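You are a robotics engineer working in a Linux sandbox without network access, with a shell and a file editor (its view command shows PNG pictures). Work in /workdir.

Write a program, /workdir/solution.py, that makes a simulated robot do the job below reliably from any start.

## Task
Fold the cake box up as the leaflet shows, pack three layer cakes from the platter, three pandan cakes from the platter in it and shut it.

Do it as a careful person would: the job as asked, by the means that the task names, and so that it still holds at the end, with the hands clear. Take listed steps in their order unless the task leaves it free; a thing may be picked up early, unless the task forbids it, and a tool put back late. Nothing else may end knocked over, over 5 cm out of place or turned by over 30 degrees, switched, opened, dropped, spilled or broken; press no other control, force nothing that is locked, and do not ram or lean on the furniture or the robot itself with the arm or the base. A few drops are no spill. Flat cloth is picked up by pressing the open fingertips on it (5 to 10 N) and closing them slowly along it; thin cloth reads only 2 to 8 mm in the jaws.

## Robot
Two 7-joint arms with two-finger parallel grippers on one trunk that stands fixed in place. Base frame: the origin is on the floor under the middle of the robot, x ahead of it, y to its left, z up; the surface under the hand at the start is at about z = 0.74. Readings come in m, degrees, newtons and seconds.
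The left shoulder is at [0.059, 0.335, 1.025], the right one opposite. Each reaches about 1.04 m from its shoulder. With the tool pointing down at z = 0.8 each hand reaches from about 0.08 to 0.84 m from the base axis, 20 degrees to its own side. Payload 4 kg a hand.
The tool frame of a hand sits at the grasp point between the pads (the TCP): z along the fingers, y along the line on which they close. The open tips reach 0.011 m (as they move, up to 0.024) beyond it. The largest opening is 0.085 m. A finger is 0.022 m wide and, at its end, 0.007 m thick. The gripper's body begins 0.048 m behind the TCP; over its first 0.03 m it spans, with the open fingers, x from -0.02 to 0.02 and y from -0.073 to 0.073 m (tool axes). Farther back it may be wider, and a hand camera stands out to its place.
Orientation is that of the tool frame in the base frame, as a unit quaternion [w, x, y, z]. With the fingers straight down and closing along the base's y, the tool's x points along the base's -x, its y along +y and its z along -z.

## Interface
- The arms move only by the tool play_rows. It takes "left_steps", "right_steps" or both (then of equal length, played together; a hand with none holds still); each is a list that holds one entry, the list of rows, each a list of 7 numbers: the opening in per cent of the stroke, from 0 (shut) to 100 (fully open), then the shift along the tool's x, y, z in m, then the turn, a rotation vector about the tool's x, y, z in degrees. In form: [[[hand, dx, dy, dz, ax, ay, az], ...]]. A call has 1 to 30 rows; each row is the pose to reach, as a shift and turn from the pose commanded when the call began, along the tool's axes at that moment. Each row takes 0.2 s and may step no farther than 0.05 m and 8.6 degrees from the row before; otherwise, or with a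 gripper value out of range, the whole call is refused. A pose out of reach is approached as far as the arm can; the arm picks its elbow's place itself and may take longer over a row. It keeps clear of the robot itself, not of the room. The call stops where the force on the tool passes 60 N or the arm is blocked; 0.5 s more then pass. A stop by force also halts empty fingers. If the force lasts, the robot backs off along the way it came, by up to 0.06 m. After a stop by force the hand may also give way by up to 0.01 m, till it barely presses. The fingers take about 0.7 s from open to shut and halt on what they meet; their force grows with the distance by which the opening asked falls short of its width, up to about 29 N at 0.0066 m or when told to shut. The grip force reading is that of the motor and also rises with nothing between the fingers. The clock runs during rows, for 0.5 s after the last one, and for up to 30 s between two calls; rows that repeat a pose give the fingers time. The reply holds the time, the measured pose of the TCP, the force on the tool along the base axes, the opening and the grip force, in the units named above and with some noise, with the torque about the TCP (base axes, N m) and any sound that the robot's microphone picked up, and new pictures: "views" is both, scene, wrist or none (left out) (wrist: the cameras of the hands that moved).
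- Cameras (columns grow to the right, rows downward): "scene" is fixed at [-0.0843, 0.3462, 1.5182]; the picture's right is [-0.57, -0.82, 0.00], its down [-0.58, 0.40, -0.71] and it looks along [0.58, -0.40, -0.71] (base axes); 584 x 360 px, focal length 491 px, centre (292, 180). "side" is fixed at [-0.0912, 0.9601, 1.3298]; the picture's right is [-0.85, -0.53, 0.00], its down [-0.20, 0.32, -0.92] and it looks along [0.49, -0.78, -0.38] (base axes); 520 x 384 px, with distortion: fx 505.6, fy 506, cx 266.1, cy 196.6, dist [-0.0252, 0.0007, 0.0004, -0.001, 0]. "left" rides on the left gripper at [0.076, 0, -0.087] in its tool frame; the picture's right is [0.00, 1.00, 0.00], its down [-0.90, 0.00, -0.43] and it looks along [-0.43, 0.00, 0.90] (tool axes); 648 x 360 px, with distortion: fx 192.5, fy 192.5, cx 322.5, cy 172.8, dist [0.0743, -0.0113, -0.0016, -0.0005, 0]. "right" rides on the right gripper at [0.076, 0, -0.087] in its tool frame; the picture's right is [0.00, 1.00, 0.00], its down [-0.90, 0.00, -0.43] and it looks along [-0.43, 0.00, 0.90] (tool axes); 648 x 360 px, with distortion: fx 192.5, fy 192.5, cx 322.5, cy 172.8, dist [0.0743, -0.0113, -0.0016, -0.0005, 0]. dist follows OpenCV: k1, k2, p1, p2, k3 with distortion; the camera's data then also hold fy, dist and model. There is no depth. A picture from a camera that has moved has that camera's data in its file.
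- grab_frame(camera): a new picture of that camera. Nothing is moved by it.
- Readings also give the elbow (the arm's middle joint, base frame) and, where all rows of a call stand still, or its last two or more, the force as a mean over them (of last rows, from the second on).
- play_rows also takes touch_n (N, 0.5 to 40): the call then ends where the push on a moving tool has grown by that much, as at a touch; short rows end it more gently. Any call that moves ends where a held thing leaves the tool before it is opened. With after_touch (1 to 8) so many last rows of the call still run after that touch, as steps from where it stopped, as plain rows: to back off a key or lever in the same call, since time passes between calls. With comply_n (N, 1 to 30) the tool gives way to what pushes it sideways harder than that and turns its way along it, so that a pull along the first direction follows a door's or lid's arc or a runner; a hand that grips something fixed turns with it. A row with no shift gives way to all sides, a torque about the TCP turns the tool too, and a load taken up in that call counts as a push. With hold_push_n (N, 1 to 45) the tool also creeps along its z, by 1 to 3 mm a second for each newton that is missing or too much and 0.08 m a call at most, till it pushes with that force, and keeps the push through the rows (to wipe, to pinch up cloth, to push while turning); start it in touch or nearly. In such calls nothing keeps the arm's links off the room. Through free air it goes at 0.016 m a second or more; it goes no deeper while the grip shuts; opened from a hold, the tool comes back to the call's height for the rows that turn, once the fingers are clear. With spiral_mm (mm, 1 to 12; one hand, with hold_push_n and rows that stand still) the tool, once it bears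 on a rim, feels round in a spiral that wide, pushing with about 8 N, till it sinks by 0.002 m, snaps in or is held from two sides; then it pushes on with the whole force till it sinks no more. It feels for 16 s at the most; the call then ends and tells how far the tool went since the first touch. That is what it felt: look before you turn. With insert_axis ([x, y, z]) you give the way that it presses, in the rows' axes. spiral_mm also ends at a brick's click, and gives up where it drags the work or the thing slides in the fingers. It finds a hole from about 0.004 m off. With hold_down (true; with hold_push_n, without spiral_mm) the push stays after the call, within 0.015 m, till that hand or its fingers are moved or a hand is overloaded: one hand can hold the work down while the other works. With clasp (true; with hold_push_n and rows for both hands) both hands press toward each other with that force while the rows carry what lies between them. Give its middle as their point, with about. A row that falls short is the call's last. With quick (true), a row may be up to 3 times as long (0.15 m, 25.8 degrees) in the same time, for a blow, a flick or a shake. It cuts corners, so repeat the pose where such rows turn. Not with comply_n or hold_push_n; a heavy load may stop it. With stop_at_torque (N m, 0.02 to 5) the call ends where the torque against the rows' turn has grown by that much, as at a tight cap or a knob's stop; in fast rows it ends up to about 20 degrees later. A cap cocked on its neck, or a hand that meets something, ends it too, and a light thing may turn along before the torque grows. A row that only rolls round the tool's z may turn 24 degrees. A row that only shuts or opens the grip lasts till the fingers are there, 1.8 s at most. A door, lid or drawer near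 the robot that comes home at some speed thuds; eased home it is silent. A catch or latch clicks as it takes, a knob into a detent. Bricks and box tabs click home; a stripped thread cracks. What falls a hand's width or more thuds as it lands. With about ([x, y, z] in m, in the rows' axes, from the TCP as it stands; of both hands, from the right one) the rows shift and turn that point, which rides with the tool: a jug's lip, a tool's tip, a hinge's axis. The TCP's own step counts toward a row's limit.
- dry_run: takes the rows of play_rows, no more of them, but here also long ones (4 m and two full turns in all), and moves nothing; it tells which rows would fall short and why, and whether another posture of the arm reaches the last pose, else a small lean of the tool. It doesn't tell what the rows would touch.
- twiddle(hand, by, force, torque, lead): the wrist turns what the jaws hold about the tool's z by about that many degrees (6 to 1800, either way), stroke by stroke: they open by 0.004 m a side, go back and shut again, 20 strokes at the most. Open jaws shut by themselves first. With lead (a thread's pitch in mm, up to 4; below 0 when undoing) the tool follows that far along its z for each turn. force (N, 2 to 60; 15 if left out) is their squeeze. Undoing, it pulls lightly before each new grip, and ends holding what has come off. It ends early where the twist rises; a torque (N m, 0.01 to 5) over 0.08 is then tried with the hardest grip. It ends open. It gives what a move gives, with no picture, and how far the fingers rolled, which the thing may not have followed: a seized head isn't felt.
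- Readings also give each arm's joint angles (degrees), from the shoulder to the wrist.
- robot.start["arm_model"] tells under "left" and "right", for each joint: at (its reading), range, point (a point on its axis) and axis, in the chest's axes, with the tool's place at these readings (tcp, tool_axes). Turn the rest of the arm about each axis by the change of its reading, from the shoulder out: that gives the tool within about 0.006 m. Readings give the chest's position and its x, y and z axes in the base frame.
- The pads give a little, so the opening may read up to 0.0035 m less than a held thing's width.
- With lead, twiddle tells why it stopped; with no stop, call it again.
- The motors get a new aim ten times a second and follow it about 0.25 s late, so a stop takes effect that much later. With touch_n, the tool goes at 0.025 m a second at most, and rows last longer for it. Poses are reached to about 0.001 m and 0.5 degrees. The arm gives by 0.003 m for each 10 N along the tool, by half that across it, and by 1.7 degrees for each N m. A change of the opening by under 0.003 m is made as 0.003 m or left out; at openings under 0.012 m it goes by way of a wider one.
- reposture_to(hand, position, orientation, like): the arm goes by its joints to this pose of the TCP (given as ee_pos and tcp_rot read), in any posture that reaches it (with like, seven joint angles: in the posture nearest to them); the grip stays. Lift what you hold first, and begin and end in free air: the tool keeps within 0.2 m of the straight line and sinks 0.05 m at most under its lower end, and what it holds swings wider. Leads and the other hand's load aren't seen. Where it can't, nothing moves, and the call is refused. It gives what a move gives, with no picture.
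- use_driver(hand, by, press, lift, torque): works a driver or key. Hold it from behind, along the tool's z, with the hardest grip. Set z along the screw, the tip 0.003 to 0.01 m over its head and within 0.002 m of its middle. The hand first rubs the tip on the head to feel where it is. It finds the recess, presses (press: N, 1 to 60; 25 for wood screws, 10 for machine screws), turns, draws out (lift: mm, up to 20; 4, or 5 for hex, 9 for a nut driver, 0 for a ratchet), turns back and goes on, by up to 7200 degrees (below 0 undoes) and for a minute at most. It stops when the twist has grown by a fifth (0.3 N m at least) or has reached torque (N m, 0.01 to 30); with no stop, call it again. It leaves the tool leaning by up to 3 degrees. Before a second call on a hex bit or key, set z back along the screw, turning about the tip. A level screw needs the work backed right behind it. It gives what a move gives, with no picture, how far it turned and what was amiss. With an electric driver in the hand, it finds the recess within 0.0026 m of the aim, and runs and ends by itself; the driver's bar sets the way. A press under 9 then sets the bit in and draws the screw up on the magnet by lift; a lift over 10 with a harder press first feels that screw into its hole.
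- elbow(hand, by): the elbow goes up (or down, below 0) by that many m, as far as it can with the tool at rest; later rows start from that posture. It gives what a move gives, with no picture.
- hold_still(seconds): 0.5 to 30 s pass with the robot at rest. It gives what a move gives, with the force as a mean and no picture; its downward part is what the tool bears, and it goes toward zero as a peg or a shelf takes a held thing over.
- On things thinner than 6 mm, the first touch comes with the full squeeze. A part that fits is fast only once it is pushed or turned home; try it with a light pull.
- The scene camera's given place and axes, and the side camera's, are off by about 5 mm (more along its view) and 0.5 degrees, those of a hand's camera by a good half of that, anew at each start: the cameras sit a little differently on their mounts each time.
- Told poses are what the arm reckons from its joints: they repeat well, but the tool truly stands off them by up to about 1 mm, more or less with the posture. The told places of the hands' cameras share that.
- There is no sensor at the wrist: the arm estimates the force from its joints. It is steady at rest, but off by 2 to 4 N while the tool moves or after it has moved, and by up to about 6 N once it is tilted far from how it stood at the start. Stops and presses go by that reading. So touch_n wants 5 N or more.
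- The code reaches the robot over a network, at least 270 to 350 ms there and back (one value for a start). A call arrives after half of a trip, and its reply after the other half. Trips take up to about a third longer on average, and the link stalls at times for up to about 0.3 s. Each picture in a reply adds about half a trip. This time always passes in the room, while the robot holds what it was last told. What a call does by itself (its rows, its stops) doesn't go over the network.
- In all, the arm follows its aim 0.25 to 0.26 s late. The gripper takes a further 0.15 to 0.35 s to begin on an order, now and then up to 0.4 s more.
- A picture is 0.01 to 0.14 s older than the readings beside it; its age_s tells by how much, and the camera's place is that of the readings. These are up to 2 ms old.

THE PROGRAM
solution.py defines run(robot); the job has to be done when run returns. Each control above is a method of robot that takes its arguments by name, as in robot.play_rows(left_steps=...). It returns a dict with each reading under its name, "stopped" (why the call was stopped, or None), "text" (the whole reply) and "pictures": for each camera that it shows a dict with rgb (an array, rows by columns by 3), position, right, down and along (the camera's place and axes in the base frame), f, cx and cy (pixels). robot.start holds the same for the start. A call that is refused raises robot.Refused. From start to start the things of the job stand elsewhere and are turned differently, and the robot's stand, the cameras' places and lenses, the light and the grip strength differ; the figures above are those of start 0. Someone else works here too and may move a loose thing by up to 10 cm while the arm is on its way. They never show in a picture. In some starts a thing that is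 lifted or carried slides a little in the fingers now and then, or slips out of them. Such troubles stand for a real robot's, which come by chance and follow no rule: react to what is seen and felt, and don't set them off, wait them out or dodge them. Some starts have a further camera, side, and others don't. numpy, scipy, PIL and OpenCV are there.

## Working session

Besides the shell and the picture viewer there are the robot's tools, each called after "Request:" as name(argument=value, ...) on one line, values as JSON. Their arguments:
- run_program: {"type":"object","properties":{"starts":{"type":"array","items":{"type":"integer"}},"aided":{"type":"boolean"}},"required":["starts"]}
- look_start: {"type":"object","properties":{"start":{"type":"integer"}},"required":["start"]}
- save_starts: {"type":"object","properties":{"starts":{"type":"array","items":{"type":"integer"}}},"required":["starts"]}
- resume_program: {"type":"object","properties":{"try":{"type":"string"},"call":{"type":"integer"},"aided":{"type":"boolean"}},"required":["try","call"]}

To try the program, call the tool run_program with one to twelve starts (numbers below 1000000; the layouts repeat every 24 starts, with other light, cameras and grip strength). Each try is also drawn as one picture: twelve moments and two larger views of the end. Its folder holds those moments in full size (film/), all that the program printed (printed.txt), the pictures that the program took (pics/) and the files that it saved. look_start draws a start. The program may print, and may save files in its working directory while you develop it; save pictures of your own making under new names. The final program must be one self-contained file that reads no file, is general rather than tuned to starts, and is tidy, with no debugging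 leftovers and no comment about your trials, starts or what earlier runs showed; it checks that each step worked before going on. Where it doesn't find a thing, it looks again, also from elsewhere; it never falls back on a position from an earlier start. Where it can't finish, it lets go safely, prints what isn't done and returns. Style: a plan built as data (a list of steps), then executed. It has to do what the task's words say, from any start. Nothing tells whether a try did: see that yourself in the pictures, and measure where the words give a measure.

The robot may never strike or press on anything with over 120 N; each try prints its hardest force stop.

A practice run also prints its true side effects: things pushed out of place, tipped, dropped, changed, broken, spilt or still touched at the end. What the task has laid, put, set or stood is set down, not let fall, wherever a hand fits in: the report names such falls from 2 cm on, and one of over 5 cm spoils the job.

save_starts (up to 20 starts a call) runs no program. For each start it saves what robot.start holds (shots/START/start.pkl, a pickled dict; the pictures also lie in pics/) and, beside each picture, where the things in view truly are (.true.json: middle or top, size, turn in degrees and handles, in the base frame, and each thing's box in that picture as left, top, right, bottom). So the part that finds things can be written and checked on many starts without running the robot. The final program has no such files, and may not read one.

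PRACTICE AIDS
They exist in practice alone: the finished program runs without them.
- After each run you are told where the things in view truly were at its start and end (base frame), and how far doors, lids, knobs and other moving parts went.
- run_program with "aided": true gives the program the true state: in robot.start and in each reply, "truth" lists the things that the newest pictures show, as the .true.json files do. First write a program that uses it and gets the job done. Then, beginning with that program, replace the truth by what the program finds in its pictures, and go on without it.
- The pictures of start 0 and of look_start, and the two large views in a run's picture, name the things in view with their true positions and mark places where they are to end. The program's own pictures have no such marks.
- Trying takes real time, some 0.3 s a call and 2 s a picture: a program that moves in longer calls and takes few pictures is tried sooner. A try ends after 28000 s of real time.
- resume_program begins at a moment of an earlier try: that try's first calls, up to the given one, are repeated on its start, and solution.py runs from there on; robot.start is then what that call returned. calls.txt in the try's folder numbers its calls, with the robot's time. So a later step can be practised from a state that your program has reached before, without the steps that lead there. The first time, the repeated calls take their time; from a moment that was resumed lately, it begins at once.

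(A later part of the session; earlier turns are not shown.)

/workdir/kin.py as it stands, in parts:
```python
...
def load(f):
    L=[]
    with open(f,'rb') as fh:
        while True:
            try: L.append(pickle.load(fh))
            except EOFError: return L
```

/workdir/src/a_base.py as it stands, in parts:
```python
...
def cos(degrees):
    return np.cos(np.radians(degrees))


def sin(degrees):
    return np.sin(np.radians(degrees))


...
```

```bash
cd /workdir; cat src/c_steps.py
```

```text
# ---------------------------------------------------------------- working on the box

FLAT_PLACE = (0.435, -0.16)
NEAR_WING_X, LID_WORK_X, PACKING_X = 0.478, 0.44, 0.43

Edge = namedtuple('Edge', 'panel hinge out length hand cam force hold fold_hold fold_to')
RIGHT_SIDE = Edge('right side', (91.5, -20), (1, 0), 49, 'left', (1, 0), 19, (0, -20), (-40, -20), 172)
LEFT_SIDE = Edge('left side', (-91.5, -20), (-1, 0), 49, 'right', (-1, 0), 19, (5, -20), (45, -20), 172)
INNER_WALL = Edge('inner wall', (0, -129), (0, -1), 49, 'left', (0, 1), 15, (0, 15), None, None)
RIGHT_WING = Edge('right wing', (87.3, 203), (1, 0), 41.2, 'right', (-1, 0), 18, (-25, 200), (-60, 200), 172)
LEFT_WING = Edge('left wing', (-87.3, 203), (-1, 0), 41.2, 'right', (-1, 0), 18, (10, 200), (50, 200), 172)
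FLAP = Edge('flap', (0, 268), (0, 1), 39, 'right', (0, 1), 23, (0, 160), (0, 155), 130)


def other(hand):
    return HANDS[1 - HANDS.index(hand)]


def holding(box, hand, at, z=3, force=0, along=(0, 0), lean=28):
    """Shut fingers that press the card on the table, the hand leaning toward its own arm."""
    return box.poke((*at, z), (0, 0, -1), (0, lean if hand == 'right' else -lean), (0, 1), (*along, -force))


def pinching(box, z, width, x=0):
    """The left hand astride the finished front wall."""
    return box.pose((x, -73, z), (x / 4, 0), (1, 0), width)


def slide_blank(job, attempt):
    """Drag the flat blank under both hands to where both arms can work on it."""
    arms, goal = job.arms, job.flat_place()

    def fingers(box, z, force=0):
        return dict(left=box.pose((0, -105, z), (0, -12), (1, 0), push=(0, 0, -force)),
                    right=box.pose((0, 160, z), (0, 12), (-1, 0), push=(0, 0, -force)))
    box = job.approach(lambda box: fingers(box, 35))
    arms.go(**fingers(box, 10))
    arms.go(step=4, **fingers(box, 4, 10))
    arms.go(step=20, spin=4, **fingers(goal, 4, 10))
    arms.go(**fingers(goal, 30))
    job.box = goal


def edge_pose(box, edge, reach, z, force=0, down=0, lean=0):
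    """The flank of the open fingers at reach from a panel's crease, pushing toward it."""
    out = np.array(edge.out, float)
    return box.pose((*(edge.hinge + out * reach), z), out * lean, edge.cam, 38, (-11 * np.sign(out @ edge.cam), 0),
                    (*(-out * force), -down))


def edge_arc(box, edge, angle, force, below):
    """The same, on the free edge of a panel that stands at angle."""
    return edge_pose(box, edge, edge.length * cos(angle) - force / 20, edge.length * sin(angle) - below, force)


def raise_edge(edge, job, attempt):
    """Start the fold of a flat panel: one hand holds the blank, the other pushes the cut edge up."""
    arms, hand, holder = job.arms, edge.hand, other(edge.hand)
    length, force = edge.length, edge.force + 3 * attempt
    box = job.approach(lambda box: {hand: edge_pose(box, edge, length + 8, 65), holder: holding(box, holder, edge.hold, 65)})
    arms.go(**{hand: edge_pose(box, edge, length + 8, 10), holder: holding(box, holder, edge.hold, 10)})
    arms.go(step=4, **{hand: edge_pose(box, edge, length + 8, -1), holder: holding(box, holder, edge.hold)})
    grip = arms.tip(holder)
    arms.go(step=5, **{holder: holding(box, holder, edge.hold, force=20)})
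    arms.bear(holder, np.array([0, 0, -42.0]), keep=True)

    def moved():
        return Frame(*(box.origin + arms.tip(holder) - grip)[:2], box.yaw)
    arms.go(step=4, **{hand: [edge_pose(moved(), edge, length, -1), edge_arc(moved(), edge, 0, force, 1)]})
    arms.bear(hand, box.R @ [*(-force * np.array(edge.out)), 0], rise=18)
    arms.go(step=5, **{hand: [edge_arc(moved(), edge, 15, 4, 1), edge_pose(moved(), edge, length + 10, 10)]})
    arms.settle(hand)
    at = moved()
    arms.go(step=4, **{hand: [edge_pose(at, edge, length + 10, -1), edge_pose(at, edge, length, -1),
                              edge_arc(at, edge, 8, force - 2, 6), edge_arc(at, edge, 25, force - 2, 6),
                              edge_arc(at, edge, 40, force * 0.6, 7), edge_arc(at, edge, 55, force * 0.45, 8)]})
    arms.go(step=10, **{hand: edge_pose(at, edge, length + 6, 25)})
    job.box = moved()
    arms.go(step=10, **{holder: holding(job.box, holder, edge.hold, 15)})
    arms.settle(holder)


def fold_edge(edge, job, attempt):
    """Fold a raised panel far over, so that it springs back to about a right angle."""
    arms, hand, holder = job.arms, edge.hand, other(edge.hand)
    box = job.approach(lambda box: {hand: edge_pose(box, edge, edge.length + 6, 65),
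                                    holder: holding(box, holder, edge.fold_hold, 65)})
    radius = edge.length - 10

    def hold(force=0):
        return holding(box, holder, edge.fold_hold, force=28, along=np.array(edge.out) * force)

    def over(angle, down=0):
        return edge_pose(box, edge, radius * cos(angle) + 1.5 * sin(angle), 1.5 + radius * sin(angle) - 1.5 * cos(angle),
                         6 * sin(angle), down, np.clip((angle - 90) / 3, 0, 12) * (angle < 145))
    arms.go(**{hand: edge_pose(box, edge, edge.length + 6, 10), holder: holding(box, holder, edge.fold_hold, 10)})
    arms.go(step=5, **{hand: edge_arc(box, edge, 20, 0, 10), holder: hold()})
    arms.go(step=6, **{hand: [edge_arc(box, edge, 40, 6, 10), edge_arc(box, edge, 55, 8, 10), edge_arc(box, edge, 75, 6, 10),
                              over(90), over(105), over(118), over(min(edge.fold_to, 135))], holder: hold(3)})
    if edge.fold_to > 135:
        arms.go(step=5, **{hand: [over(150), over(162)] + [over(edge.fold_to, 14)] * 3, holder: hold()})
    arms.go(step=12, **{hand: [over(a) for a in (150, 120, 100) if a < edge.fold_to]
                        + [edge_pose(box, edge, 22, edge.length - 8)]})
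    arms.go(step=10, **{holder: holding(box, holder, edge.fold_hold, 10)})


def floor_hold(box, hand, z=7.4, force=0):
    """Both open fingers on the floor, the hand leaning toward its own arm."""
    end = 1 if hand == 'right' else -1
    return box.pose((0, end * 23, z), (0, end * 25), (0, 1), 60, push=(0, 0, -force))


def fold_ear(side, end, job, attempt):
    """Sweep an ear round with one finger, then squeeze it flat against its side wall."""
    arms, hand = job.arms, 'right' if end > 0 else 'left'
    holder = other(hand)

    def finger(box, x, y, z, width):
        return box.pose((side * (x + width / 2), end * y, z), (0, end * 15), (0, -end), width)

    def sweeping(angle):
        normal = np.array([cos(angle), sin(angle)])
        x, y = np.array([94 - 36 * sin(angle), 73 + 36 * cos(angle)]) + normal * (1.5 + np.abs(normal) @ [6, 10])
        return finger(box, x + 6, y - 4, 20, np.clip(angle * 0.8, 0, 55))
    box = job.approach(lambda box: {hand: finger(box, 120, 105, 75, 0), holder: floor_hold(box, holder, 75)})
    arms.go(**{hand: finger(box, 120, 105, 20, 0), holder: floor_hold(box, holder, 15)})
    arms.go(step=4, **{holder: floor_hold(box, holder, force=24)})
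    arms.go(step=8, **{hand: [sweeping(a) for a in (0, 20, 40, 60, 80, 100, 120, 135)]})
    arms.go(step=8, **{hand: [finger(box, 70, 38, 20, 35)] * 2 + [finger(box, 75, 36, 20, 22)] * 2
                       + [finger(box, 80, 36, 20, 13)] * 3})
    arms.go(step=12, **{hand: [finger(box, 72, 36, 20, 24)] * 2 + [finger(box, 60, 36, 20, 36)] * 2
                        + [finger(box, 44, 36, 20, 50)] * 3 + [finger(box, 44, 40, 45, 50), finger(box, 50, 50, 75, 55)]})
    arms.go(step=8, **{holder: floor_hold(box, holder, 15)})


def roll_front(job, attempt):
    """Crease the wall top by laying the inner wall over flat on the front wall."""
    arms = job.arms

    def behind(box, y, z, force=0):
        return box.poke((55, y, z), (0, 1, 0), (6, -16), (1, 0), (0, force, 0))

    def rolling(angle, radius, force):
        normal = np.array([0, sin(angle), cos(angle)])
        spot = np.array([55, -125.5, 1.5]) + 7 * np.array([0, -cos(angle * 0.4), sin(angle * 0.4)]) \
            + radius * np.array([0, -cos(angle), sin(angle)]) - 1.5 * normal
        return box.poke(spot, normal, (6, -16), (1, 0), normal * force)

    def wall_hold(box, z=3, force=0):
        return holding(box, 'right', (-5, -92), z, force, lean=12)
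    box = job.approach(lambda box: dict(left=behind(box, -186, 65), right=wall_hold(box, 65)))
    arms.go(step=20, left=behind(box, -186, 10), right=wall_hold(box, 10))
    arms.go(step=5, right=wall_hold(box, force=30))
    arms.go(step=6, left=[behind(box, -168, 12, 4), behind(box, -160, 20, 7), rolling(70, 30, 7), rolling(85, 32, 6),
                          rolling(100, 32, 6)])
    arms.go(step=12, left=behind(box, -165, 30))
    arms.go(step=20, right=[wall_hold(box, 10), wall_hold(box, 60), floor_hold(box, 'right', 60), floor_hold(box, 'right', 15)])
    arms.go(step=5, right=floor_hold(box, 'right', force=30))
    arms.go(step=6, left=[rolling(85, 36, 3), rolling(105, 32, 6), rolling(125, 29, 6), rolling(145, 27, 7),
                          rolling(165, 26, 8)] + [rolling(184, 26, 16)] * 3)
    arms.go(step=12, left=[rolling(150, 30, 0), rolling(110, 34, 0), behind(box, -150, 35)], right=floor_hold(box, 'right', 15))


def raise_front(job, attempt):
    """Push the front wall up by its rolled edge until it meets the ears."""
    arms = job.arms

    def behind(box, y, z, force=0):
        return box.pose((20, y - 13.5, z), (4, 0), (1, 0), push=(0, force, 0))

    def arc(angle, force, below):
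        return behind(box, -76.5 - 52 * cos(angle) + 4 * sin(angle) - 1.5, 52 * sin(angle) - below, force)
    box = job.approach(lambda box: dict(left=behind(box, -150, 70), right=floor_hold(box, 'right', 70)))
    arms.go(step=20, left=behind(box, -150, 10), right=floor_hold(box, 'right', 15))
    arms.go(step=5, left=behind(box, -140, 0), right=floor_hold(box, 'right', force=35))
    arms.go(step=5, left=[arc(0, 12 + 2 * attempt, 0), arc(15, 12 + 2 * attempt, 3), arc(30, 10, 6), arc(45, 7, 9),
                          arc(60, 5, 12), arc(75, 5, 14), behind(box, -84, 36, 6)])
    arms.go(step=12, left=behind(box, -120, 30), right=floor_hold(box, 'right', 15))


def lock_front(job, attempt):
    """Turn the inner wall down between the jaws and press its tabs into their slots."""
    arms = job.arms

    def jaws(box, y, z, width, lean=0, force=0):
        return box.pose((40, y, z), (12, -lean), (1, 0), width, (0, width / 2), (0, force, 0))

    def top(z, force=0, lean=3):
        return box.pose((-60, -71, z), (-18, lean), (0, 1), push=(0, 0, -force))

    def hold(box, z, force=0):
        return box.pose((-25, 40, z), (-8, 22), (0, 1), push=(0, 0, -force))
    box = job.approach(lambda box: dict(left=jaws(box, -122, 90, 85), right=hold(box, 70)))
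    arms.go(step=20, left=jaws(box, -122, 26, 85), right=hold(box, 15))
    arms.go(step=5, right=hold(box, 8, 30))
    arms.go(step=6, left=[jaws(box, -100, 30, 80), jaws(box, -88, 38, 75, 10, 3), jaws(box, -79, 41, 72, 28, 4)])
    arms.go(left=[jaws(box, -79, 41, w, 28, 4) for w in (66, 60, 54, 48, 44, 44)])
    arms.go(step=4, spin=4, left=[jaws(box, -79, 38, 42, 14, 4), jaws(box, -79, 34, 40, 0, 4), jaws(box, -79, 29, 35, 0, 4),
                                  jaws(box, -79, 24, 29, 0, 4), jaws(box, -79, 21, 23, 0, 3), jaws(box, -78.5, 20, 18, 0, 2)])
    arms.go(left=[jaws(box, -76, 20, 10)] * 2 + [jaws(box, -73.5, 20, 0)] * 4)
    arms.go(step=25, right=[hold(box, 15), hold(box, 75), top(75), top(64)])
    arms.go(step=5, right=top(55, 35))
    arms.go(step=8, left=[jaws(box, -73.5, 20, 0)] + [jaws(box, -88, 20, 30)] * 4)
    arms.go(step=5, spin=4, right=[top(56, 5), top(54, 10, 16)] + [top(50, 42, 16)] * 3)
    arms.go(step=10, right=top(65, 0, 16))


def slide_tray(x, job, attempt):
    """Carry the tray along the table by its front wall, to x and up to the platter."""
    arms, goal = job.arms, job.tray_place(x)
    box = job.approach(lambda box: dict(left=pinching(box, 70, 45)))
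    job.pinch(pinching(box, 22, 45))
    arms.go(step=15, spin=3, left=pinching(goal, 22, 0))
    arms.go(left=[pinching(goal, 22, 36)] * 4)
    job.box = goal


def lid_point(wall, lid, along, flap=0, down=0):
    """A point (y, z) on the outside of the lid or its flap, and the outward normal there."""
    slope = wall + lid
    normal = np.array([sin(slope + flap), -cos(slope + flap)])
    point = np.array([76.5 + 48.8 * cos(wall) + along * cos(slope) + down * cos(slope + flap),
                      1.5 + 48.8 * sin(wall) + along * sin(slope) + down * sin(slope + flap)])
    return point + 1.5 * normal, normal


def lift_lid(job, attempt):
    """Tip the tray so that a finger gets under the lid, and fold the back wall up."""
    arms = job.arms

    def tipped(angle, width=0):
        pose, Q, pivot = pinching(box, 22, width, 30), turn(box.R[:, 0], angle), box.point((0, -78, 0))
        return Pose(pivot + Q @ (pose.p - pivot), Q @ pose.R, width)

    def under(box, wall, lid, lean, force=0, back=0):
        end, normal = lid_point(wall, lid, 144.2)
        way = np.array([sin(lean), cos(lean)] if wall + lid + lean < 90 else [cos(wall + lid), sin(wall + lid)])
        y, z = end - 16 * way
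        return box.pose((-30, y + back, z), (0, lean), (0, 1), 0, (-11, 0), (0, *(-force * normal)))
    box = job.approach(lambda box: dict(left=pinching(box, 70, 45, 30), right=raised(under(box, 11, 0, 35, back=40), 50)))
    job.pinch(pinching(box, 22, 45, 30))
    arms.go(spin=3, left=tipped(14), right=under(box, 11, 0, 35, back=40))
    arms.go(step=15, right=under(box, 11, 0, 35))
    arms.go(spin=3, left=tipped(0))
    arms.go(step=15, right=[under(box, *a, 1.5) for a in ((20, 2, 35), (30, 4, 35), (42, 6, 35), (55, 8, 35), (68, 10, 28),
                                                          (80, 12, 20), (90, 14, 14))])
    arms.go(step=20, right=[under(box, *a) for a in ((75, 10, 20), (60, 8, 25), (45, 5, 25), (30, 0, 25))]
            + [under(box, 30, 0, 20, back=45), raised(under(box, 30, 0, 10, back=45), 110)])
    arms.go(left=[pinching(box, 22, 36, 30)] * 4)


def shut_lid(job, attempt):
    """One hand swings the lid over, the other backs the tray and then tucks the flap in."""
    arms = job.arms

    def backing(box, y, z, lean=40):
        return box.pose((0, y, z), (0, -lean), (0, 1), 60, (11, 0))

    def swinging(box, wall, lid, along, lean, back=0):
        (y, z), normal = lid_point(wall, lid, along)
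        return box.poke((0, y + back, z), (0, *-normal), (0, lean), (-1, 0), (0, *(-1.5 * normal)))

    def pressing(slope, lean, width=60, down=2, forward=0):
        return box.pose((0, 21, 52 + 55.5 * np.tan(np.radians(slope))), (0, lean), (-1, 0), width, (0, -width / 2),
                        (0, -forward, -down))

    def tucking(slope, flap, down=26, force=6, out=0):
        point, normal = lid_point(88, 92 - slope, 142.7, flap, down)
        return box.pose((0, *(point + normal * out)), (0, -10), (0, 1), 60, (11, 0), (0, *(-normal * force)))
    box = job.approach(lambda box: dict(left=backing(box, -100, 90), right=raised(swinging(box, 30, 0, 134, 25, 45), 110)))
    arms.go(step=25, left=[backing(box, -100, 42), backing(box, -79, 42)],
            right=[swinging(box, 30, 0, 134, 25, 45), swinging(box, 30, 0, 134, 28, 10)])
    arms.go(step=12, right=[swinging(box, *a) for a in ((36, 0, 134, 30), (50, 4, 133, 30), (65, 9, 131, 28), (80, 12, 126, 25),
                                                        (89, 16, 118, 22), (90, 30, 104, 20), (90, 42, 90, 20),
                                                        (90, 54, 76, 20), (90, 65, 62, 20))])
    arms.go(right=[pressing(25, 20, w) for w in (0, 13, 26, 38, 50, 60, 60)])
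    arms.go(step=20, right=pressing(25, 35), left=[backing(box, -100, 50), backing(box, -100, 95, 25), tucking(25, 75, 26, 0, 15)])
    arms.go(step=5, left=tucking(25, 75, 26, 0))
    course = ((24, 85, 26), (22, 95, 26), (20, 104, 26), (16, 103, 26), (13, 100, 24))
    arms.go(step=4, left=[tucking(*a) for a in course], right=[pressing(a[0], 35, down=3, forward=4) for a in course])
    arms.go(step=5, left=backing(box, -90, 62, 10), right=pressing(8, 35, down=4))
    arms.go(step=4, right=[pressing(1, 35, down=6 + 4 * attempt)] * 2)
    arms.go(step=15, right=pressing(12, 35, down=0))
```

```bash
cd /workdir; cat src/d_plan.py src/b_truth.py src/z_dev.py; cat mock2.py
```

```text
# ---------------------------------------------------------------- the job

class Job:
    """What is known of the things on the table, and the moves that all steps share."""

    def __init__(self, robot):
        self.arms = Arms(robot)
        self.eyes = Eyes(self.arms)
        self.box = None
        self.angles = {}
        self.platter = None

    def clear_y(self, x, half_width):
        """The least y of the platter within a strip of the table."""
        rim = self.platter[np.abs(self.platter[:, 0] - x) < half_width]
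        return rim[:, 1].min() if len(rim) else np.inf

    def flat_place(self):
        x, y = FLAT_PLACE
        return Frame(x, min(y, self.clear_y(x, 0.05) - 0.228, self.clear_y(x, 0.16) - 0.2), 180)

    def tray_place(self, x):
        return Frame(x, min(0.0, self.clear_y(x, 0.12) - 0.1), 180)

    def park(self):
        """Lift both hands off the work and take them to where they see the whole box."""
        arms = self.arms
        arms.go(**{h: raised(aim, max(0, 130 - (aim.p[2] - TABLE) * 1000)) for h, aim in arms.aim.items()})
        arms.travel(left=self.box.pose((25, -150, 235), cam=(1, 0)), right=self.box.pose((-25, 185, 235), cam=(-1, 0)))
        arms.tidy_elbows()

    def look(self):
        self.park()
        self.box, self.angles = self.eyes.box(self.box, self.angles)

    def approach(self, poses):
        """Take the hands to poses(box) and return the box once it is seen to lie there still."""
        self.arms.travel(**poses(self.box))
        return self.box

    def pinch(self, pose):
        """Shut the left hand on the finished front wall."""
        self.arms.go(step=20, left=pose)
        self.arms.go(left=[pose._replace(width=0)] * 4)
        if not 7 < self.arms.measured('left').width < 12.5:
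            self.arms.go(left=[pose] * 4)
            raise Trouble('the front wall is not between the jaws')


def lies_at(place, job):
    distance, angle = job.box.off(place(job))
    return distance < 9 and angle < 3


def stands(panel, least, job):
    return job.angles[panel] >= least


def front_locked(job):
    return job.angles['front wall'] > 84 and job.angles['inner wall'] > 168


def lid_shut(job):
    return job.angles['back wall'] > 80 and job.angles['back wall'] + job.angles['lid'] > 175


Step = namedtuple('Step', 'name act done tries', defaults=(3,))


def panel_steps(edge, least):
    return [Step(f'raise the {edge.panel}', partial(raise_edge, edge), partial(stands, edge.panel, 18), 4),
            Step(f'fold the {edge.panel}', partial(fold_edge, edge), partial(stands, edge.panel, least))]


def ear_step(side, end):
    panel = f"{'right' if side > 0 else 'left'} {'back' if end > 0 else 'front'} ear"
    return Step(f'fold the {panel} in', partial(fold_ear, side, end), partial(stands, panel, 78))


def tray_step(x):
    return Step('move the tray', partial(slide_tray, x), partial(lies_at, lambda job: job.tray_place(x)))


PLAN = [
    Step('lay the blank ready', slide_blank, partial(lies_at, Job.flat_place), 5),
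    *panel_steps(RIGHT_SIDE, 84),
    *panel_steps(LEFT_SIDE, 84),
    ear_step(1, 1), ear_step(-1, 1), ear_step(1, -1), ear_step(-1, -1),
    Step('raise the inner wall', partial(raise_edge, INNER_WALL), partial(stands, 'inner wall', 15), 4),
    Step('roll the wall top', roll_front, partial(stands, 'inner wall', 85)),
    Step('raise the front wall', raise_front, partial(stands, 'front wall', 35)),
    Step('lock the front wall', lock_front, front_locked),
    tray_step(NEAR_WING_X),
    *panel_steps(RIGHT_WING, 87),
    tray_step(LID_WORK_X),
    *panel_steps(LEFT_WING, 87),
    *panel_steps(FLAP, 55),
    Step('lift the lid', lift_lid, partial(stands, 'back wall', 28)),
    Step('shut the lid', shut_lid, lid_shut),
]


def carry_out(step, job):
    """Work at a step until it is seen to be done."""
    for attempt in range(step.tries):
        if step.done(job):
            return True
        try:
            step.act(job, attempt)
        except Trouble as trouble:
            print(f'{step.name}: {trouble}')
        job.look()
    return step.done(job)


def run(robot):
    job = Job(robot)
    job.eyes.survey(job)
    job.look()
    for number, step in enumerate(PLAN):
        if not carry_out(step, job):
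            print('Not done:', '; '.join(s.name for s in PLAN[number:]))
            return

NAMES={'right lid wing':'right wing','left lid wing':'left wing','lid flap':'flap'}
class Eyes:
    def __init__(s,arms): s.arms=arms; s.T={}
    def grab(s):
        pics={}
        for h in HANDS:
            r=s.arms.robot.grab_frame(camera=h); pics[h]=r['pictures'][h]; s.take(r)
        return pics
    def take(s,r):
        for t in r.get('truth') or []: s.T[NAMES.get(t['name'][9:],t['name'][9:]) if 'now' in t else t['name']]=t
    def survey(s,job):
        s.take(s.arms.robot.start)
        if 'platter' not in s.T:
            s.arms.travel(left=Frame(0.42,0.15,180).pose((0,0,260))); s.grab()
        t=s.T['platter']; F=Frame(*t['centre'][:2],t['yaw']); k=np.linspace(-1,1,40)
        job.platter=np.array([F.point((75*a,120*b,0)) for u in k for a,b in((u,1),(u,-1),(1,u),(-1,u))])
        job.box,job.angles=s.state()
    def state(s):
        b=s.T['cake box']; A={n:0. for n in SHORT}; A.update({n:t['now'] for n,t in s.T.items() if 'now' in t}); A['inner wall']+=A['wall top']
        return Frame(*b['centre'][:2],b['yaw']),A
    def box(s,box,angles):
        s.pics=s.grab(); return s.state()

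# ======== development only
import sys,pickle,os
SHORT={'front wall':'FW','wall top':'TOP','inner wall':'IW','right side':'RS','left side':'LS','right front ear':'RFE','left front ear':'LFE','right back ear':'RBE','left back ear':'LBE','back wall':'BW','lid':'LID','right wing':'RW','left wing':'LW','flap':'FL'}
_N={'right lid wing':'right wing','left lid wing':'left wing','lid flap':'flap'}
class Spy:
    def __init__(s,robot):
        s.r=robot; s.start=robot.start; s.Refused=getattr(robot,'Refused',Exception); s.n=0; s.A={}; s.job=None; s.f=open('log.txt','w'); s.T={}; s.pics=[]
        if 'arm_model' not in s.start: s.start=dict(s.start,arm_model=MODEL0)
    def say(s,*a): print(*a,file=s.f,flush=True)
    def __getattr__(s,name):
        def call(**k):
            r=getattr(s.r,name)(**k); s.n+=1
            fr=sys._getframe(1)
            while fr.f_back and isinstance(fr.f_locals.get('self'),Arms): fr=fr.f_back
            A={}
            for t in r.get('truth') or []:
                if 'now' in t: A[SHORT[_N.get(t['name'][9:],t['name'][9:])]]=t['now']
                if t['name']=='cake box': s.T['box']=t
            ch=' '.join(f'{n}={v:.0f}' for n,v in A.items() if abs(v-s.A.get(n,0))>1.2); s.A.update({n:v for n,v in A.items() if abs(v-s.A.get(n,0))>1.2}); s.T.update(A)
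            B=s.job.box if s.job and s.job.box else Frame(0,0,0); b=s.T.get('box'); o=''
            if b and name!='grab_frame': o='(%.0f %.0f %.0f %.0f t%d)'%(*B.local(b['centre']),wrap(b['yaw']-B.yaw),b['tilt'])
            F=' '.join(h[0]+','.join('%.0f'%v for v in np.array(r[h+'_wrist_force'])@B.R) for h in HANDS if h+'_wrist_force' in r and np.linalg.norm(r[h+'_wrist_force'])>4.5)
            snd=[l for l in r['text'].split('\n') if 'heard' in l or 'short' in l]
            if name!='grab_frame':
                pickle.dump((s.n,{k:v for k,v in r.items() if k!='pictures'}),open('log.pkl','ab'))
                if fr.f_code.co_name not in('park',) or ch or F or snd or r['stopped'] or name!='play_rows': s.say(s.n,f'{fr.f_code.co_name}:{fr.f_lineno}'+('' if name=='play_rows' else ' '+name),ch,o,F,*snd,r['stopped'] or '')
            else:
                cam=k['camera']; p=dict(r['pictures'][cam]); p['rgb']=cv2.imencode('.png',p['rgb'])[1]
                pickle.dump(dict(n=s.n,cam=cam,pic=p,step=getattr(s,'step',''),who=fr.f_code.co_name,truth=r.get('truth'),all=dict(s.T),aim=dict((h,tuple(a)) for h,a in s.job.arms.aim.items())),open('views.pkl','ab'))
                if ch: s.say(s.n,'  ',ch)
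            return r
        return call
_run=run; _carry=carry_out; _Job=Job; SPY=None
class Job(_Job):
    def __init__(s,robot): _Job.__init__(s,robot); SPY.job=s
def carry_out(step,job):
    SPY.step=step.name; SPY.say('##',step.name)
    ok=_carry(step,job); SPY.say('   ->',ok,'%.3f %.3f %.1f'%(job.box.x,job.box.y,job.box.yaw%360),' '.join(f'{SHORT[n]}={v:.0f}' for n,v in job.angles.items() if abs(v)>2),'elb',np.round(job.arms.reply['right_elbow'],2)); return ok
def run(robot):
    global SPY,PLAN
    SPY=Spy(robot); names=[s.name for s in PLAN]
    PLAN=PLAN[names.index(FROM) if FROM else 0:names.index(UPTO)+1 if UPTO else None]
    try: _run(SPY)
    except Trouble as e: print('TROUBLE',e)
MODEL0={'left': {'at': [-5.81, 19.54, -24.33, 84.35, 8.13, 77.94, 160.97], 'range': [[-175.0, 175.0], [-126.0, 126.0], [-175.0, 175.0], [2.0, 145.0], [-175.0, 175.0], [-117.0, 117.0], [-175.0, 175.0]], 'point': [[0.06, 0.33, -0.1284], [0.0595, 0.3353, 0.0], [0.1288, 0.3488, 0.1983], [0.197, 0.3499, 0.3974], [0.3878, 0.2776, 0.3544], [0.4856, 0.2437, 0.3321], [0.4853, 0.2437, 0.1646]], 'axis': [[0.0, 0.0, -1.0], [-0.1012, 0.9949, 0.0], [0.3328, 0.0339, 0.9424], [0.2941, 0.9458, -0.1378], [0.9244, -0.3181, -0.2106], [0.3255, 0.9455, 0.0004], [-0.0014, 0.001, -1.0]], 'slides': [False, False, False, False, False, False, False], 'tcp': [0.4851, 0.2438, 0.0226], 'tool_axes': [[-1.0, -0.0006, 0.0014], [-0.0006, 1.0, 0.001], [-0.0014, 0.001, -1.0]]}, 'right': {'at': [-1.26, 19.53, -39.86, 81.61, 12.49, 83.22, 141.71], 'range': [[-175.0, 175.0], [-126.0, 126.0], [-175.0, 175.0], [2.0, 145.0], [-175.0, 175.0], [-117.0, 117.0], [-175.0, 175.0]], 'point': [[0.06, -0.33, -0.1284], [0.0599, -0.3354, 0.0], [0.1301, -0.3433, 0.1983], [0.1966, -0.3399, 0.3979], [0.3551, -0.2063, 0.375], [0.4374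, -0.1408, 0.3627], [0.4376, -0.1405, 0.1953]], 'axis': [[0.0, 0.0, 1.0], [0.022, 0.9998, 0.0], [-0.3342, 0.0074, -0.9425], [-0.587, 0.7807, 0.2143], [-0.7783, -0.6171, 0.1163], [-0.6213, 0.7836, -0.0005], [-0.0017, -0.0006, 1.0]], 'slides': [False, False, False, False, False, False, False], 'tcp': [0.4378, -0.1404, 0.0532], 'tool_axes': [[-1.0, -0.0021, -0.0017], [-0.0021, 1.0, 0.0006], [0.0017, 0.0006, -1.0]]}}
"""offline check of reach and hand gaps: every step once, at the ideal box places"""
import sys,pickle,json,glob,os,numpy as np
from kin import Kin
src=open('/workdir/solution.py').read(); exec(compile(src,'/workdir/solution.py','exec'))
class M:
    def __init__(s,st):
        s.start=st; s.st=dict(st); s.t=0; s.n=0; s.K={h:Kin(st,h) for h in HANDS}; s.worst={}
    def play_rows(s,**k):
        s.n+=1; fr=sys._getframe(1)
        while fr.f_back and isinstance(fr.f_locals.get('self'),Arms): fr=fr.f_back
        tag=f'{fr.f_code.co_name}:{fr.f_lineno}'; PP={}
        for h in HANDS:
            w,x,y,z=s.st[h+'_tcp_rot']; R=Rotation.from_quat([x,y,z,w]).as_matrix(); p=np.array(s.st[h+'_ee_pos'])
            if h+'_steps' not in k: PP[h]=[Pose(p,R,s.st[h+'_width']*1000)]*30; continue
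            rows=np.array(k[h+'_steps'][0]); assert len(rows)<=30; n=len(rows)
            d=np.diff(np.vstack([np.zeros(7),rows]),axis=0); assert np.linalg.norm(d[:,1:4],axis=1).max()<=0.0501,tag
            Q=Rotation.from_rotvec(np.vstack([np.zeros(3),rows[:,4:]]),degrees=True); assert np.degrees((Q[:-1].inv()*Q[1:]).magnitude()).max()<=8.6,tag
            PP[h]=[Pose(p+R@r[1:4],R@Rotation.from_rotvec(r[4:],degrees=True).as_matrix(),r[0]*0.85) for r in rows]
            for P in PP[h]:
                W=P.p-P.R[:,2]*0.3095; D=np.linalg.norm(W-[0.059,0.335*(1 if h=='left' else -1),1.025])
                if D>0.715: s.note(tag,h+' far',D)
                if D<0.258: s.note(tag,h+' near',-D)
                C,r=hand_balls(P); s.lf=max(getattr(s,'lf',(0,''))[0:2],((C[:,0]+r*1.15-(C[:,2]-0.74)*0.577).max(),tag)); s.wall=min(getattr(s,'wall',(0,'')),((C[:,1]-r).min(),tag))
            P=PP[h][-1]; q=Rotation.from_matrix(P.R).as_quat(); s.st[h+'_ee_pos']=P.p; s.st[h+'_tcp_rot']=[q[3],*q[:3]]; s.st[h+'_width']=P.width/1000
            s.st[h+'_joint angles']=s.K[h].ik(P.p,P.R,s.st[h+'_joint angles'])[0]
            if 'hold_push_n' in k: s.fix=h
        G=min(hand_gap(a,b) for a,b in zip(PP['left'][:n],PP['right'][:n]))
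        if G<0.006: s.note(tag,'gap',-G)
        s.t+=n*0.2+0.8; s.st['stopped']=None; return dict(s.st)
    def note(s,tag,k,v): s.worst[tag,k]=max(s.worst.get((tag,k),-9),v)
    def __getattr__(s,n):
        if n in('lf','wall'): raise AttributeError
        return lambda **k: dict(s.st)
def bear(self,hand,force,rise=0,keep=False): self.go(**{hand:raised(self.aim[hand],rise)})
Arms.bear=bear; _Job.pinch=lambda s,pose: s.arms.go(left=[pose,pose._replace(width=0)])
Arms.tip=lambda s,h: np.zeros(3)
for n in map(int,sys.argv[1:]):
    st=pickle.load(open(f'/workdir/shots/{n}/start.pkl','rb')); T={}
    for f in glob.glob(f'/workdir/shots/{n}/pics/*.true.json'):
        for t in json.load(open(f))['things']: T[t['name']]=t
    m=M(st); job=_Job(m); t=T['platter']; F=Frame(*t['centre'][:2],t['yaw']); k=np.linspace(-1,1,40)
    job.platter=np.array([F.point((75*a,120*b,0)) for u in k for a,b in((u,1),(u,-1),(1,u),(-1,u))]); job.box=Frame(*T['cake box']['centre'][:2],T['cake box']['yaw']); job.park()
    job.approach=lambda poses: (job.arms.travel(**poses(job.box)),job.box)[1]
    for step in PLAN:
        if 'pack' in step.name: continue
        try: step.act(job,0); job.park()
        except Trouble as e:
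            import traceback; print('  ',step.name,e,[f.lineno for f in traceback.extract_tb(e.__traceback__)][1:3]); job.park()
    print(n,'flat y %.3f tray y %.3f calls %d time %d'%(job.flat_place().y,job.tray_place(0.478).y,m.n,m.t),'leaf %.3f %s wall %.3f %s'%(*m.lf,*m.wall))
    print('    ','; '.join(f'{t} {k} {abs(v)*1000 if k!="gap" else -v*1000:.0f}' for (t,k),v in m.worst.items()))
```

```bash
cd /workdir; grep -n "def " st_048.py lib1_048.py; sed -n '/def pack/,/^def [a-z]*[^k](/p' st_048.py | head -60; cat rect.py; python3 mock2.py 0 21 3 17
```

```text
st_048.py:2:def both(L): return dict(left=[w['left'] for w in L],right=[w['right'] for w in L])
st_048.py:3:def enter(g,B,**T):
st_048.py:4:    def park(h,R,gg,z=160):
st_048.py:8:def drag(g,B,T):
st_048.py:14:def sides(g,B):
st_048.py:16:    def W(x,z,f=0,ov=0): return dict(left=hand(B,[x,0,z],UP(-ov,0),[1,0],70,(-11,0,0),(-f,0,0)),right=hand(B,[-x,0,z],UP(ov,0),[-1,0],70,(-11,0,0),(f,0,0)))
st_048.py:27:def HOLD(B,h,z,f=0):
st_048.py:30:def hold(g,B,h,f=20,**other):
st_048.py:32:def unhold(g,B,h):
st_048.py:35:def ears(g,B,end):
st_048.py:38:    def F(sx,x,y,z,w): return hand(B,[sx*(x+w/2),end*y,z],up,[0,-end],w/0.85)
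st_048.py:42:        def E(ph):
st_048.py:49:def touch(B,c,n,up,cam,f=0):
st_048.py:55:def front(g,B):
st_048.py:57:    def F(y,z,w=60,f=(0,0)): return hand(B,[40,y,z],UP(12,0),[1,0],w/0.85,off=(0,w/2,0),push=(0,*f))
st_048.py:68:    def wall(ph,io,s):
st_048.py:71:    def T(ph,io,s,f,x=40,lx=12):
st_048.py:73:    def U(ph,io,s,f,lift=0):
st_048.py:99:def PIN(B,z,w,f=None): return hand(B,[0,-73,z],UP(0,0),[1,0],w/0.85,push=f)
st_048.py:100:def pinch(g,B):
st_048.py:102:def unpinch(g,B):
st_048.py:105:def corner(B,c,n,up,cam,push=None):
st_048.py:110:def PRESS(B,at,z,f=(0,0),dn=0): return corner(B,[*at,z],(0,0,-1),UP(0,-28),[0,1],(*f,-dn))
st_048.py:111:def edge(g,B,name,hinge,out,L,cam,w,at,top,at2=None):
st_048.py:113:    def W(r,z,f=0,dn=0,ov=0): return hand(B,[*(hinge+out*r),z],UP(*(out*ov)),cam,w,(11*sg,0,0),(*(-out*f),-dn))
st_048.py:135:def wings(g,B):
st_048.py:138:def flap(g,B): return edge(g,B,'FL',(0,268),(0,1),39,(0,1),45,(0,150),130)
st_048.py:139:def lidpush(B,b,l,lam,s=16,x=-30,f=0,out=0):
st_048.py:144:def lift(g,B):
st_048.py:146:    def P(z,w,pitch=0):
st_048.py:159:def TL(x,y,z,psi,w): return (np.array([x,y,z+tipz(w/0.85)]),axes([0,0,-1],x=(cos(psi),sin(psi),0)),w/0.85)
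st_048.py:160:def pack(g,B):
st_048.py:177:def lidpt(b,l,u,f=0,d=0):
st_048.py:180:def close(g,B):
st_048.py:183:    def P(b,l,u,lam,back=0):
st_048.py:185:    def Cc(e,lam,w=70,f=2,fy=0): return hand(B,[0,21,52+55.5*np.tan(np.radians(e))],UP(0,lam),[-1,0],w/0.85,(0,-w/2,0),(0,-fy,-f))
st_048.py:186:    def F(e,f,d=26,N=6,out=0):
lib1_048.py:5:def quat_R(q): return Rot.from_quat([q[1],q[2],q[3],q[0]]).as_matrix()
lib1_048.py:6:def R_quat(R):
lib1_048.py:8:def unit(v): v=np.asarray(v,float); return v/np.linalg.norm(v)
lib1_048.py:9:def axes(z,x=None,y=None):
lib1_048.py:16:def rot(axis,deg): return Rot.from_rotvec(unit(axis)*np.radians(deg)).as_matrix()
lib1_048.py:20:def split(h,R):
lib1_048.py:25:def join(a): return Rot.from_rotvec([a[0],a[1],0],degrees=True).as_matrix()@rot([0,0,1],a[2])@DOWN
lib1_048.py:29:    def __init__(s,start,h):
lib1_048.py:32:    def jac(s,q):
lib1_048.py:38:def balls(p,R,g):
lib1_048.py:43:def gap(a,b):
lib1_048.py:46:    def __init__(s,robot):
lib1_048.py:51:    def sync(s,h):
lib1_048.py:53:    def command(s,h,w):
lib1_048.py:62:    def rows(s,h,poses):
lib1_048.py:64:    def go(s,step=0.045,turn=8.0,left=None,right=None,**kw):
lib1_048.py:67:    def play(s,W,step,turn,kw):
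lib1_048.py:103:    def elbows(s,*H):
lib1_048.py:105:    def snap(s,cam,name):
lib1_048.py:109:def UP(ax=0,ay=0): return unit([np.tan(np.radians(ax)),np.tan(np.radians(ay)),1])
lib1_048.py:110:def hand(B,pt,up,cam,g=0,off=(0,0,0),push=None):
lib1_048.py:113:def FF(g,B):
lib1_048.py:115:def say(tag,g,B,*K):
lib1_048.py:119:def cam_pose(pos,look,up):
lib1_048.py:127:def tipz(g):
lib1_048.py:131:    def __init__(s,x,y,yaw,z=0.74):
lib1_048.py:133:    def P(s,v): return s.o+s.R@(np.asarray(v,float)/1000)
lib1_048.py:134:    def inv(s,p): return (np.asarray(p)-s.o)@s.R*1000
lib1_048.py:135:    def pose(s,tip,z,cam,g=0,off=(0,0,0)):
lib1_048.py:138:def lean(dirxy,deg):
lib1_048.py:143:def tr(r):
lib1_048.py:150:def show(tag,r):
lib1_048.py:152:def truebox(r):
lib1_048.py:155:def brief(tag,r,*keys):
lib1_048.py:158:def run(robot):
lib1_048.py:161:def dev(g,B):
lib1_048.py:167:def ang(r,*K):
lib1_048.py:171:def snd(r): return [l for l in r['text'].split('\n') if 'sound' in l or 'click' in l or 'heard' in l]
def pack(g,B):
    g.go(right=(B.P([-30,330,260]),None)); r=g.go(left=TL(0.45,0.17,0.97,-90,50),views='both')
    C={n:[t for t in r['truth'] if t['name']==n] for n in('layer cake','pandan cake')}; print({k:len(v) for k,v in C.items()})
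    jobs=[(t,30,w,(t['yaw']+180)%180-180,p,B.yaw) for t,w,p in zip(C['layer cake'],(28.5,27.5,26.5),((-52,5),(0,5),(52,5)))]
    jobs+=[(t,40,w,-180,p,B.yaw+90) for t,w,p in zip(C['pandan cake'],(38.5,37.5,36.5),((-33,47),(33,47),(0,-35)))]
    for t,W,w,psi,p,psi2 in jobs:
        x,y,_=t['centre']; X,Y,_=B.P([*p,0]); z=0.753; f0=0; w=W-4
        for k in range(3):
            r=g.go(left=[TL(x,y,0.83,psi,W+14)]*(k==0)+[TL(x,y,0.785,psi,W+14)],views='wrist')
            u=min((u['centre'] for u in r['truth'] if u['name']==t['name']),key=lambda c:np.hypot(c[0]-x,c[1]-y)); d=np.hypot(u[0]-x,u[1]-y); x,y=u[:2]
            if d<0.002: break
        g.go(left=TL(x,y,z,psi,W+14),step=0.015)
        r=g.go(left=[TL(x,y,z,psi,w)]*3); s=f"{t['name']} ask {w} f0 {f0} got {r['left_width']} {r['left_gripper_force']}"
        r=g.go(left=[TL(x,y,0.83,psi,w)],step=0.02,views='wrist'); s+=f" up {r['left_width']} {r['left_gripper_force']}"
        g.go(left=[TL(X,Y,0.83,psi2,w)],step=0.035); r=g.go(left=TL(X,Y,z-0.0005,psi2,w),step=0.015); s+=f" down {r['left_width']} {r['left_gripper_force']}"
        g.go(left=[TL(X,Y,z-0.0005,psi2,W+5)]*3); r=g.go(left=TL(X,Y,0.85,psi2,W+5),step=0.02,views='wrist')
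        print(s,[np.round(B.inv(u['centre'])) for u in r['truth'] if u['name']==t['name'] and np.linalg.norm(B.inv(u['centre'])[:2]-p)<25])
def lidpt(b,l,u,f=0,d=0):
import pickle,cv2,numpy as np,sys
def unit(v): v=np.asarray(v,float); return v/np.linalg.norm(v)
def proj(p,X):
    d=X-p['position']; x=d@p['right'];y=d@p['down'];z=d@p['along']
    x=x/z;y=y/z
    if 'dist' in p:
        k1,k2,p1,p2,k3=p['dist']; r2=x*x+y*y; k=1+k1*r2+k2*r2*r2+k3*r2**3
        x,y=x*k+2*p1*x*y+p2*(r2+2*x*x),y*k+p1*(r2+2*y*y)+2*p2*x*y
    return np.stack([p['f']*x+p['cx'],p.get('fy',p['f'])*y+p['cy']],-1)
   fold the right wing the hands would touch [385, 208]
0 flat y -0.160 tray y -0.012 calls 231 time 539 leaf 0.638 raise_edge:358 wall -0.574 <lambda>:43
     park:598 gap 5
21 flat y -0.327 tray y -0.227 calls 234 time 551 leaf 0.638 raise_edge:358 wall -0.785 lift_lid:526
     park:598 left far 776; <lambda>:43 left far 784; fold_edge:385 left far 785; fold_edge:386 left far 715; raise_edge:345 left far 760; raise_edge:346 left far 759; raise_edge:348 left far 759; raise_edge:349 left far 759; raise_edge:363 left far 759; park:597 left far 788; fold_edge:380 left far 781; fold_edge:381 left far 785; fold_edge:382 left far 785; fold_edge:385 gap -2; fold_edge:386 gap -1; fold_edge:388 left far 784
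3 flat y -0.160 tray y 0.000 calls 234 time 546 leaf 0.638 raise_edge:358 wall -0.558 <lambda>:43
     fold_edge:385 gap -3; fold_edge:386 gap -2; fold_edge:382 gap 4
   fold the right wing the hands would touch [385, 208]
17 flat y -0.273 tray y -0.167 calls 231 time 542 leaf 0.638 raise_edge:358 wall -0.724 <lambda>:43
     park:597 left far 744; <lambda>:43 left far 737; fold_edge:380 left far 735; fold_edge:381 left far 735; fold_edge:382 left far 735; park:598 left far 732
```

```bash
cd /workdir; cat > lay.py <<'E'
import json,glob,numpy as np
for n in range(24):
    T={}
    for f in glob.glob(f'/workdir/shots/{n}/pics/*.true.json'):
        for t in json.load(open(f))['things']: T[t['name']]=t
    t=T['platter']; a=np.radians(t['yaw']); R=np.array([[np.cos(a),-np.sin(a)],[np.sin(a),np.cos(a)]])
    C=np.array([[75,120],[75,-120],[-75,120],[-75,-120]])/1000@R.T+t['centre'][:2]; C=C[np.argsort(C[:,1])]
    b=T['cake box']; l=[v for k,v in T.items() if 'leaflet' in k]
    print(n,'box',np.round(b['centre'][:2],3),round(b['yaw']%360),'platter',np.round(t['centre'][:2],3),round(t['yaw']),'low corners',np.round(C[:2],3).tolist(),'leaf',[(np.round(x['centre'],2).tolist(),round(x['yaw'])) for x in l])
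E
python3 lay.py; python3 - <<'E'
import json
print(json.load(open('/workdir/shots/21/pics/000_scene.true.json'))['things'][:3])
E
ls shots/21/pics
```

```text
0 box [ 0.507 -0.184] 201 platter [0.436 0.171] -84 low corners [[0.324, 0.084], [0.563, 0.109]] leaf []
[{'name': 'cake box', 'centre': [0.519, -0.319, 0.741], 'size': [0.183, 0.153, 0.003], 'yaw': 168.0, 'tilt': 0, 'foot_top_z': [0.74, 0.743], 'box': [277, 192, 388, 270]}, {'name': 'layer cake', 'centre': [0.54, -0.07, 0.755], 'size': [0.042, 0.03, 0.022], 'yaw': 115.0, 'tilt': 0, 'foot_top_z': [0.744, 0.766], 'box': [193, 253, 223, 282]}, {'name': 'cake box inside', 'top': [0.519, -0.321, 0.743], 'size': [0.156, 0.116], 'yaw': 168.0}]
000_left.json
000_left.png
000_left.true.json
000_right.json
000_right.png
000_right.true.json
000_scene.json
000_scene.png
000_scene.true.json
000_side.json
000_side.png
000_side.true.jsonTraceback (most recent call last):
  File "/workdir/lay.py", line 6, in <module>
    t=T['platter']; a=np.radians(t['yaw']); R=np.array([[np.cos(a),-np.sin(a)],[np.sin(a),np.cos(a)]])
      ~^^^^^^^^^^^
KeyError: 'platter'
```

```bash
cd /workdir; cat > lay.py <<'E'
import json,glob,numpy as np
for n in range(24):
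    T={}; nc=set()
    for f in glob.glob(f'/workdir/shots/{n}/pics/*.true.json'):
        for t in json.load(open(f))['things']:
            T[t['name']]=t
            if 'cake' in t['name'] and 'box' not in t['name']: nc.add(tuple(t['centre'][:2]))
    b=T['cake box']
    if 'platter' not in T: print(n,'box',np.round(b['centre'][:2],3),round(b['yaw']%360),'no platter',sorted(nc)); continue
    t=T['platter']; a=np.radians(t['yaw']); R=np.array([[np.cos(a),-np.sin(a)],[np.sin(a),np.cos(a)]])
    C=np.array([[75,120],[75,-120],[-75,120],[-75,-120]])/1000@R.T+t['centre'][:2]; C=C[np.argsort(C[:,1])]
    print(n,'box',np.round(b['centre'][:2],3),round(b['yaw']%360),'platter',np.round(t['centre'][:2],3),round(t['yaw']),'low corners',np.round(C[:2],3).tolist(),len(nc))
E
python3 lay.py
```

```text
0 box [ 0.507 -0.184] 201 platter [0.436 0.171] -84 low corners [[0.324, 0.084], [0.563, 0.109]] 6
1 box [ 0.479 -0.254] 182 no platter [(0.46, 0.049), (0.463, -0.021), (0.529, 0.053), (0.533, -0.017), (0.599, 0.056), (0.603, -0.014)]
2 box [ 0.491 -0.181] 171 platter [0.458 0.143] 94 low corners [[0.344, 0.06], [0.583, 0.077]] 6
3 box [ 0.48  -0.103] 198 platter [0.43  0.255] -25 low corners [[0.447, 0.115], [0.311, 0.178]] 6
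4 box [ 0.507 -0.235] 159 platter [0.452 0.205] 115 low corners [[0.375, 0.086], [0.592, 0.188]] 6
5 box [ 0.444 -0.119] 214 no platter [(0.34, 0.294), (0.356, 0.226), (0.373, 0.158), (0.408, 0.311), (0.424, 0.243), (0.441, 0.175)]
6 box [ 0.389 -0.072] 174 no platter [(0.369, 0.257), (0.406, 0.316), (0.428, 0.22), (0.465, 0.279), (0.487, 0.182), (0.524, 0.242)]
7 box [ 0.569 -0.185] 197 platter [0.537 0.121] 107 low corners [[0.444, 0.014], [0.674, 0.084]] 6
8 box [ 0.445 -0.152] 172 no platter [(0.334, 0.21), (0.346, 0.141), (0.403, 0.222), (0.415, 0.153), (0.472, 0.234), (0.484, 0.165)]
9 box [ 0.522 -0.209] 196 platter [0.517 0.117] -115 low corners [[0.594, -0.002], [0.377, 0.1]] 6
10 box [ 0.448 -0.206] 181 no platter [(0.402, 0.235), (0.413, 0.166), (0.425, 0.097), (0.471, 0.246), (0.483, 0.177), (0.494, 0.108)]
11 box [ 0.47  -0.277] 206 no platter [(0.473, 0.08), (0.497, 0.015), (0.539, 0.105), (0.563, 0.039), (0.604, 0.129), (0.628, 0.063)]
12 box [ 0.488 -0.237] 161 no platter [(0.566, 0.133), (0.569, 0.063), (0.572, -0.007), (0.636, 0.137), (0.639, 0.067), (0.642, -0.003)]
13 box [ 0.401 -0.13 ] 157 no platter [(0.36, 0.2), (0.37, 0.269), (0.429, 0.19), (0.439, 0.259), (0.498, 0.18), (0.508, 0.249)]
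14 box [ 0.473 -0.287] 189 platter [0.506 0.079] 70 low corners [[0.593, -0.033], [0.368, 0.05]] 6
15 box [ 0.528 -0.189] 189 platter [0.52  0.196] -88 low corners [[0.403, 0.117], [0.643, 0.125]] 6
16 box [ 0.418 -0.111] 198 no platter [(0.382, 0.326), (0.385, 0.256), (0.387, 0.186), (0.452, 0.329), (0.455, 0.259), (0.457, 0.189)]
17 box [ 0.497 -0.301] 187 platter [0.454 0.045] -110 low corners [[0.541, -0.067], [0.316, 0.016]] 6
18 box [ 0.358 -0.169] 209 platter [0.43  0.129] 160 low corners [[0.459, -0.009], [0.318, 0.042]] 6
19 box [ 0.504 -0.165] 190 no platter [(0.285, 0.192), (0.332, 0.244), (0.337, 0.145), (0.379, 0.296), (0.384, 0.197), (0.431, 0.249)]
20 box [ 0.443 -0.093] 161 platter [0.41  0.261] 154 low corners [[0.425, 0.12], [0.29, 0.186]] 6
21 box [ 0.519 -0.319] 168 platter [ 0.591 -0.011] 113 low corners [[0.51, -0.127], [0.731, -0.033]] 6
22 box [ 0.452 -0.132] 177 platter [0.437 0.247] -128 low corners [[0.485, 0.114], [0.578, 0.232]] 6
23 box [ 0.531 -0.226] 166 no platter [(0.482, 0.083), (0.492, 0.014), (0.551, 0.093), (0.561, 0.024), (0.62, 0.103), (0.63, 0.034)]
```

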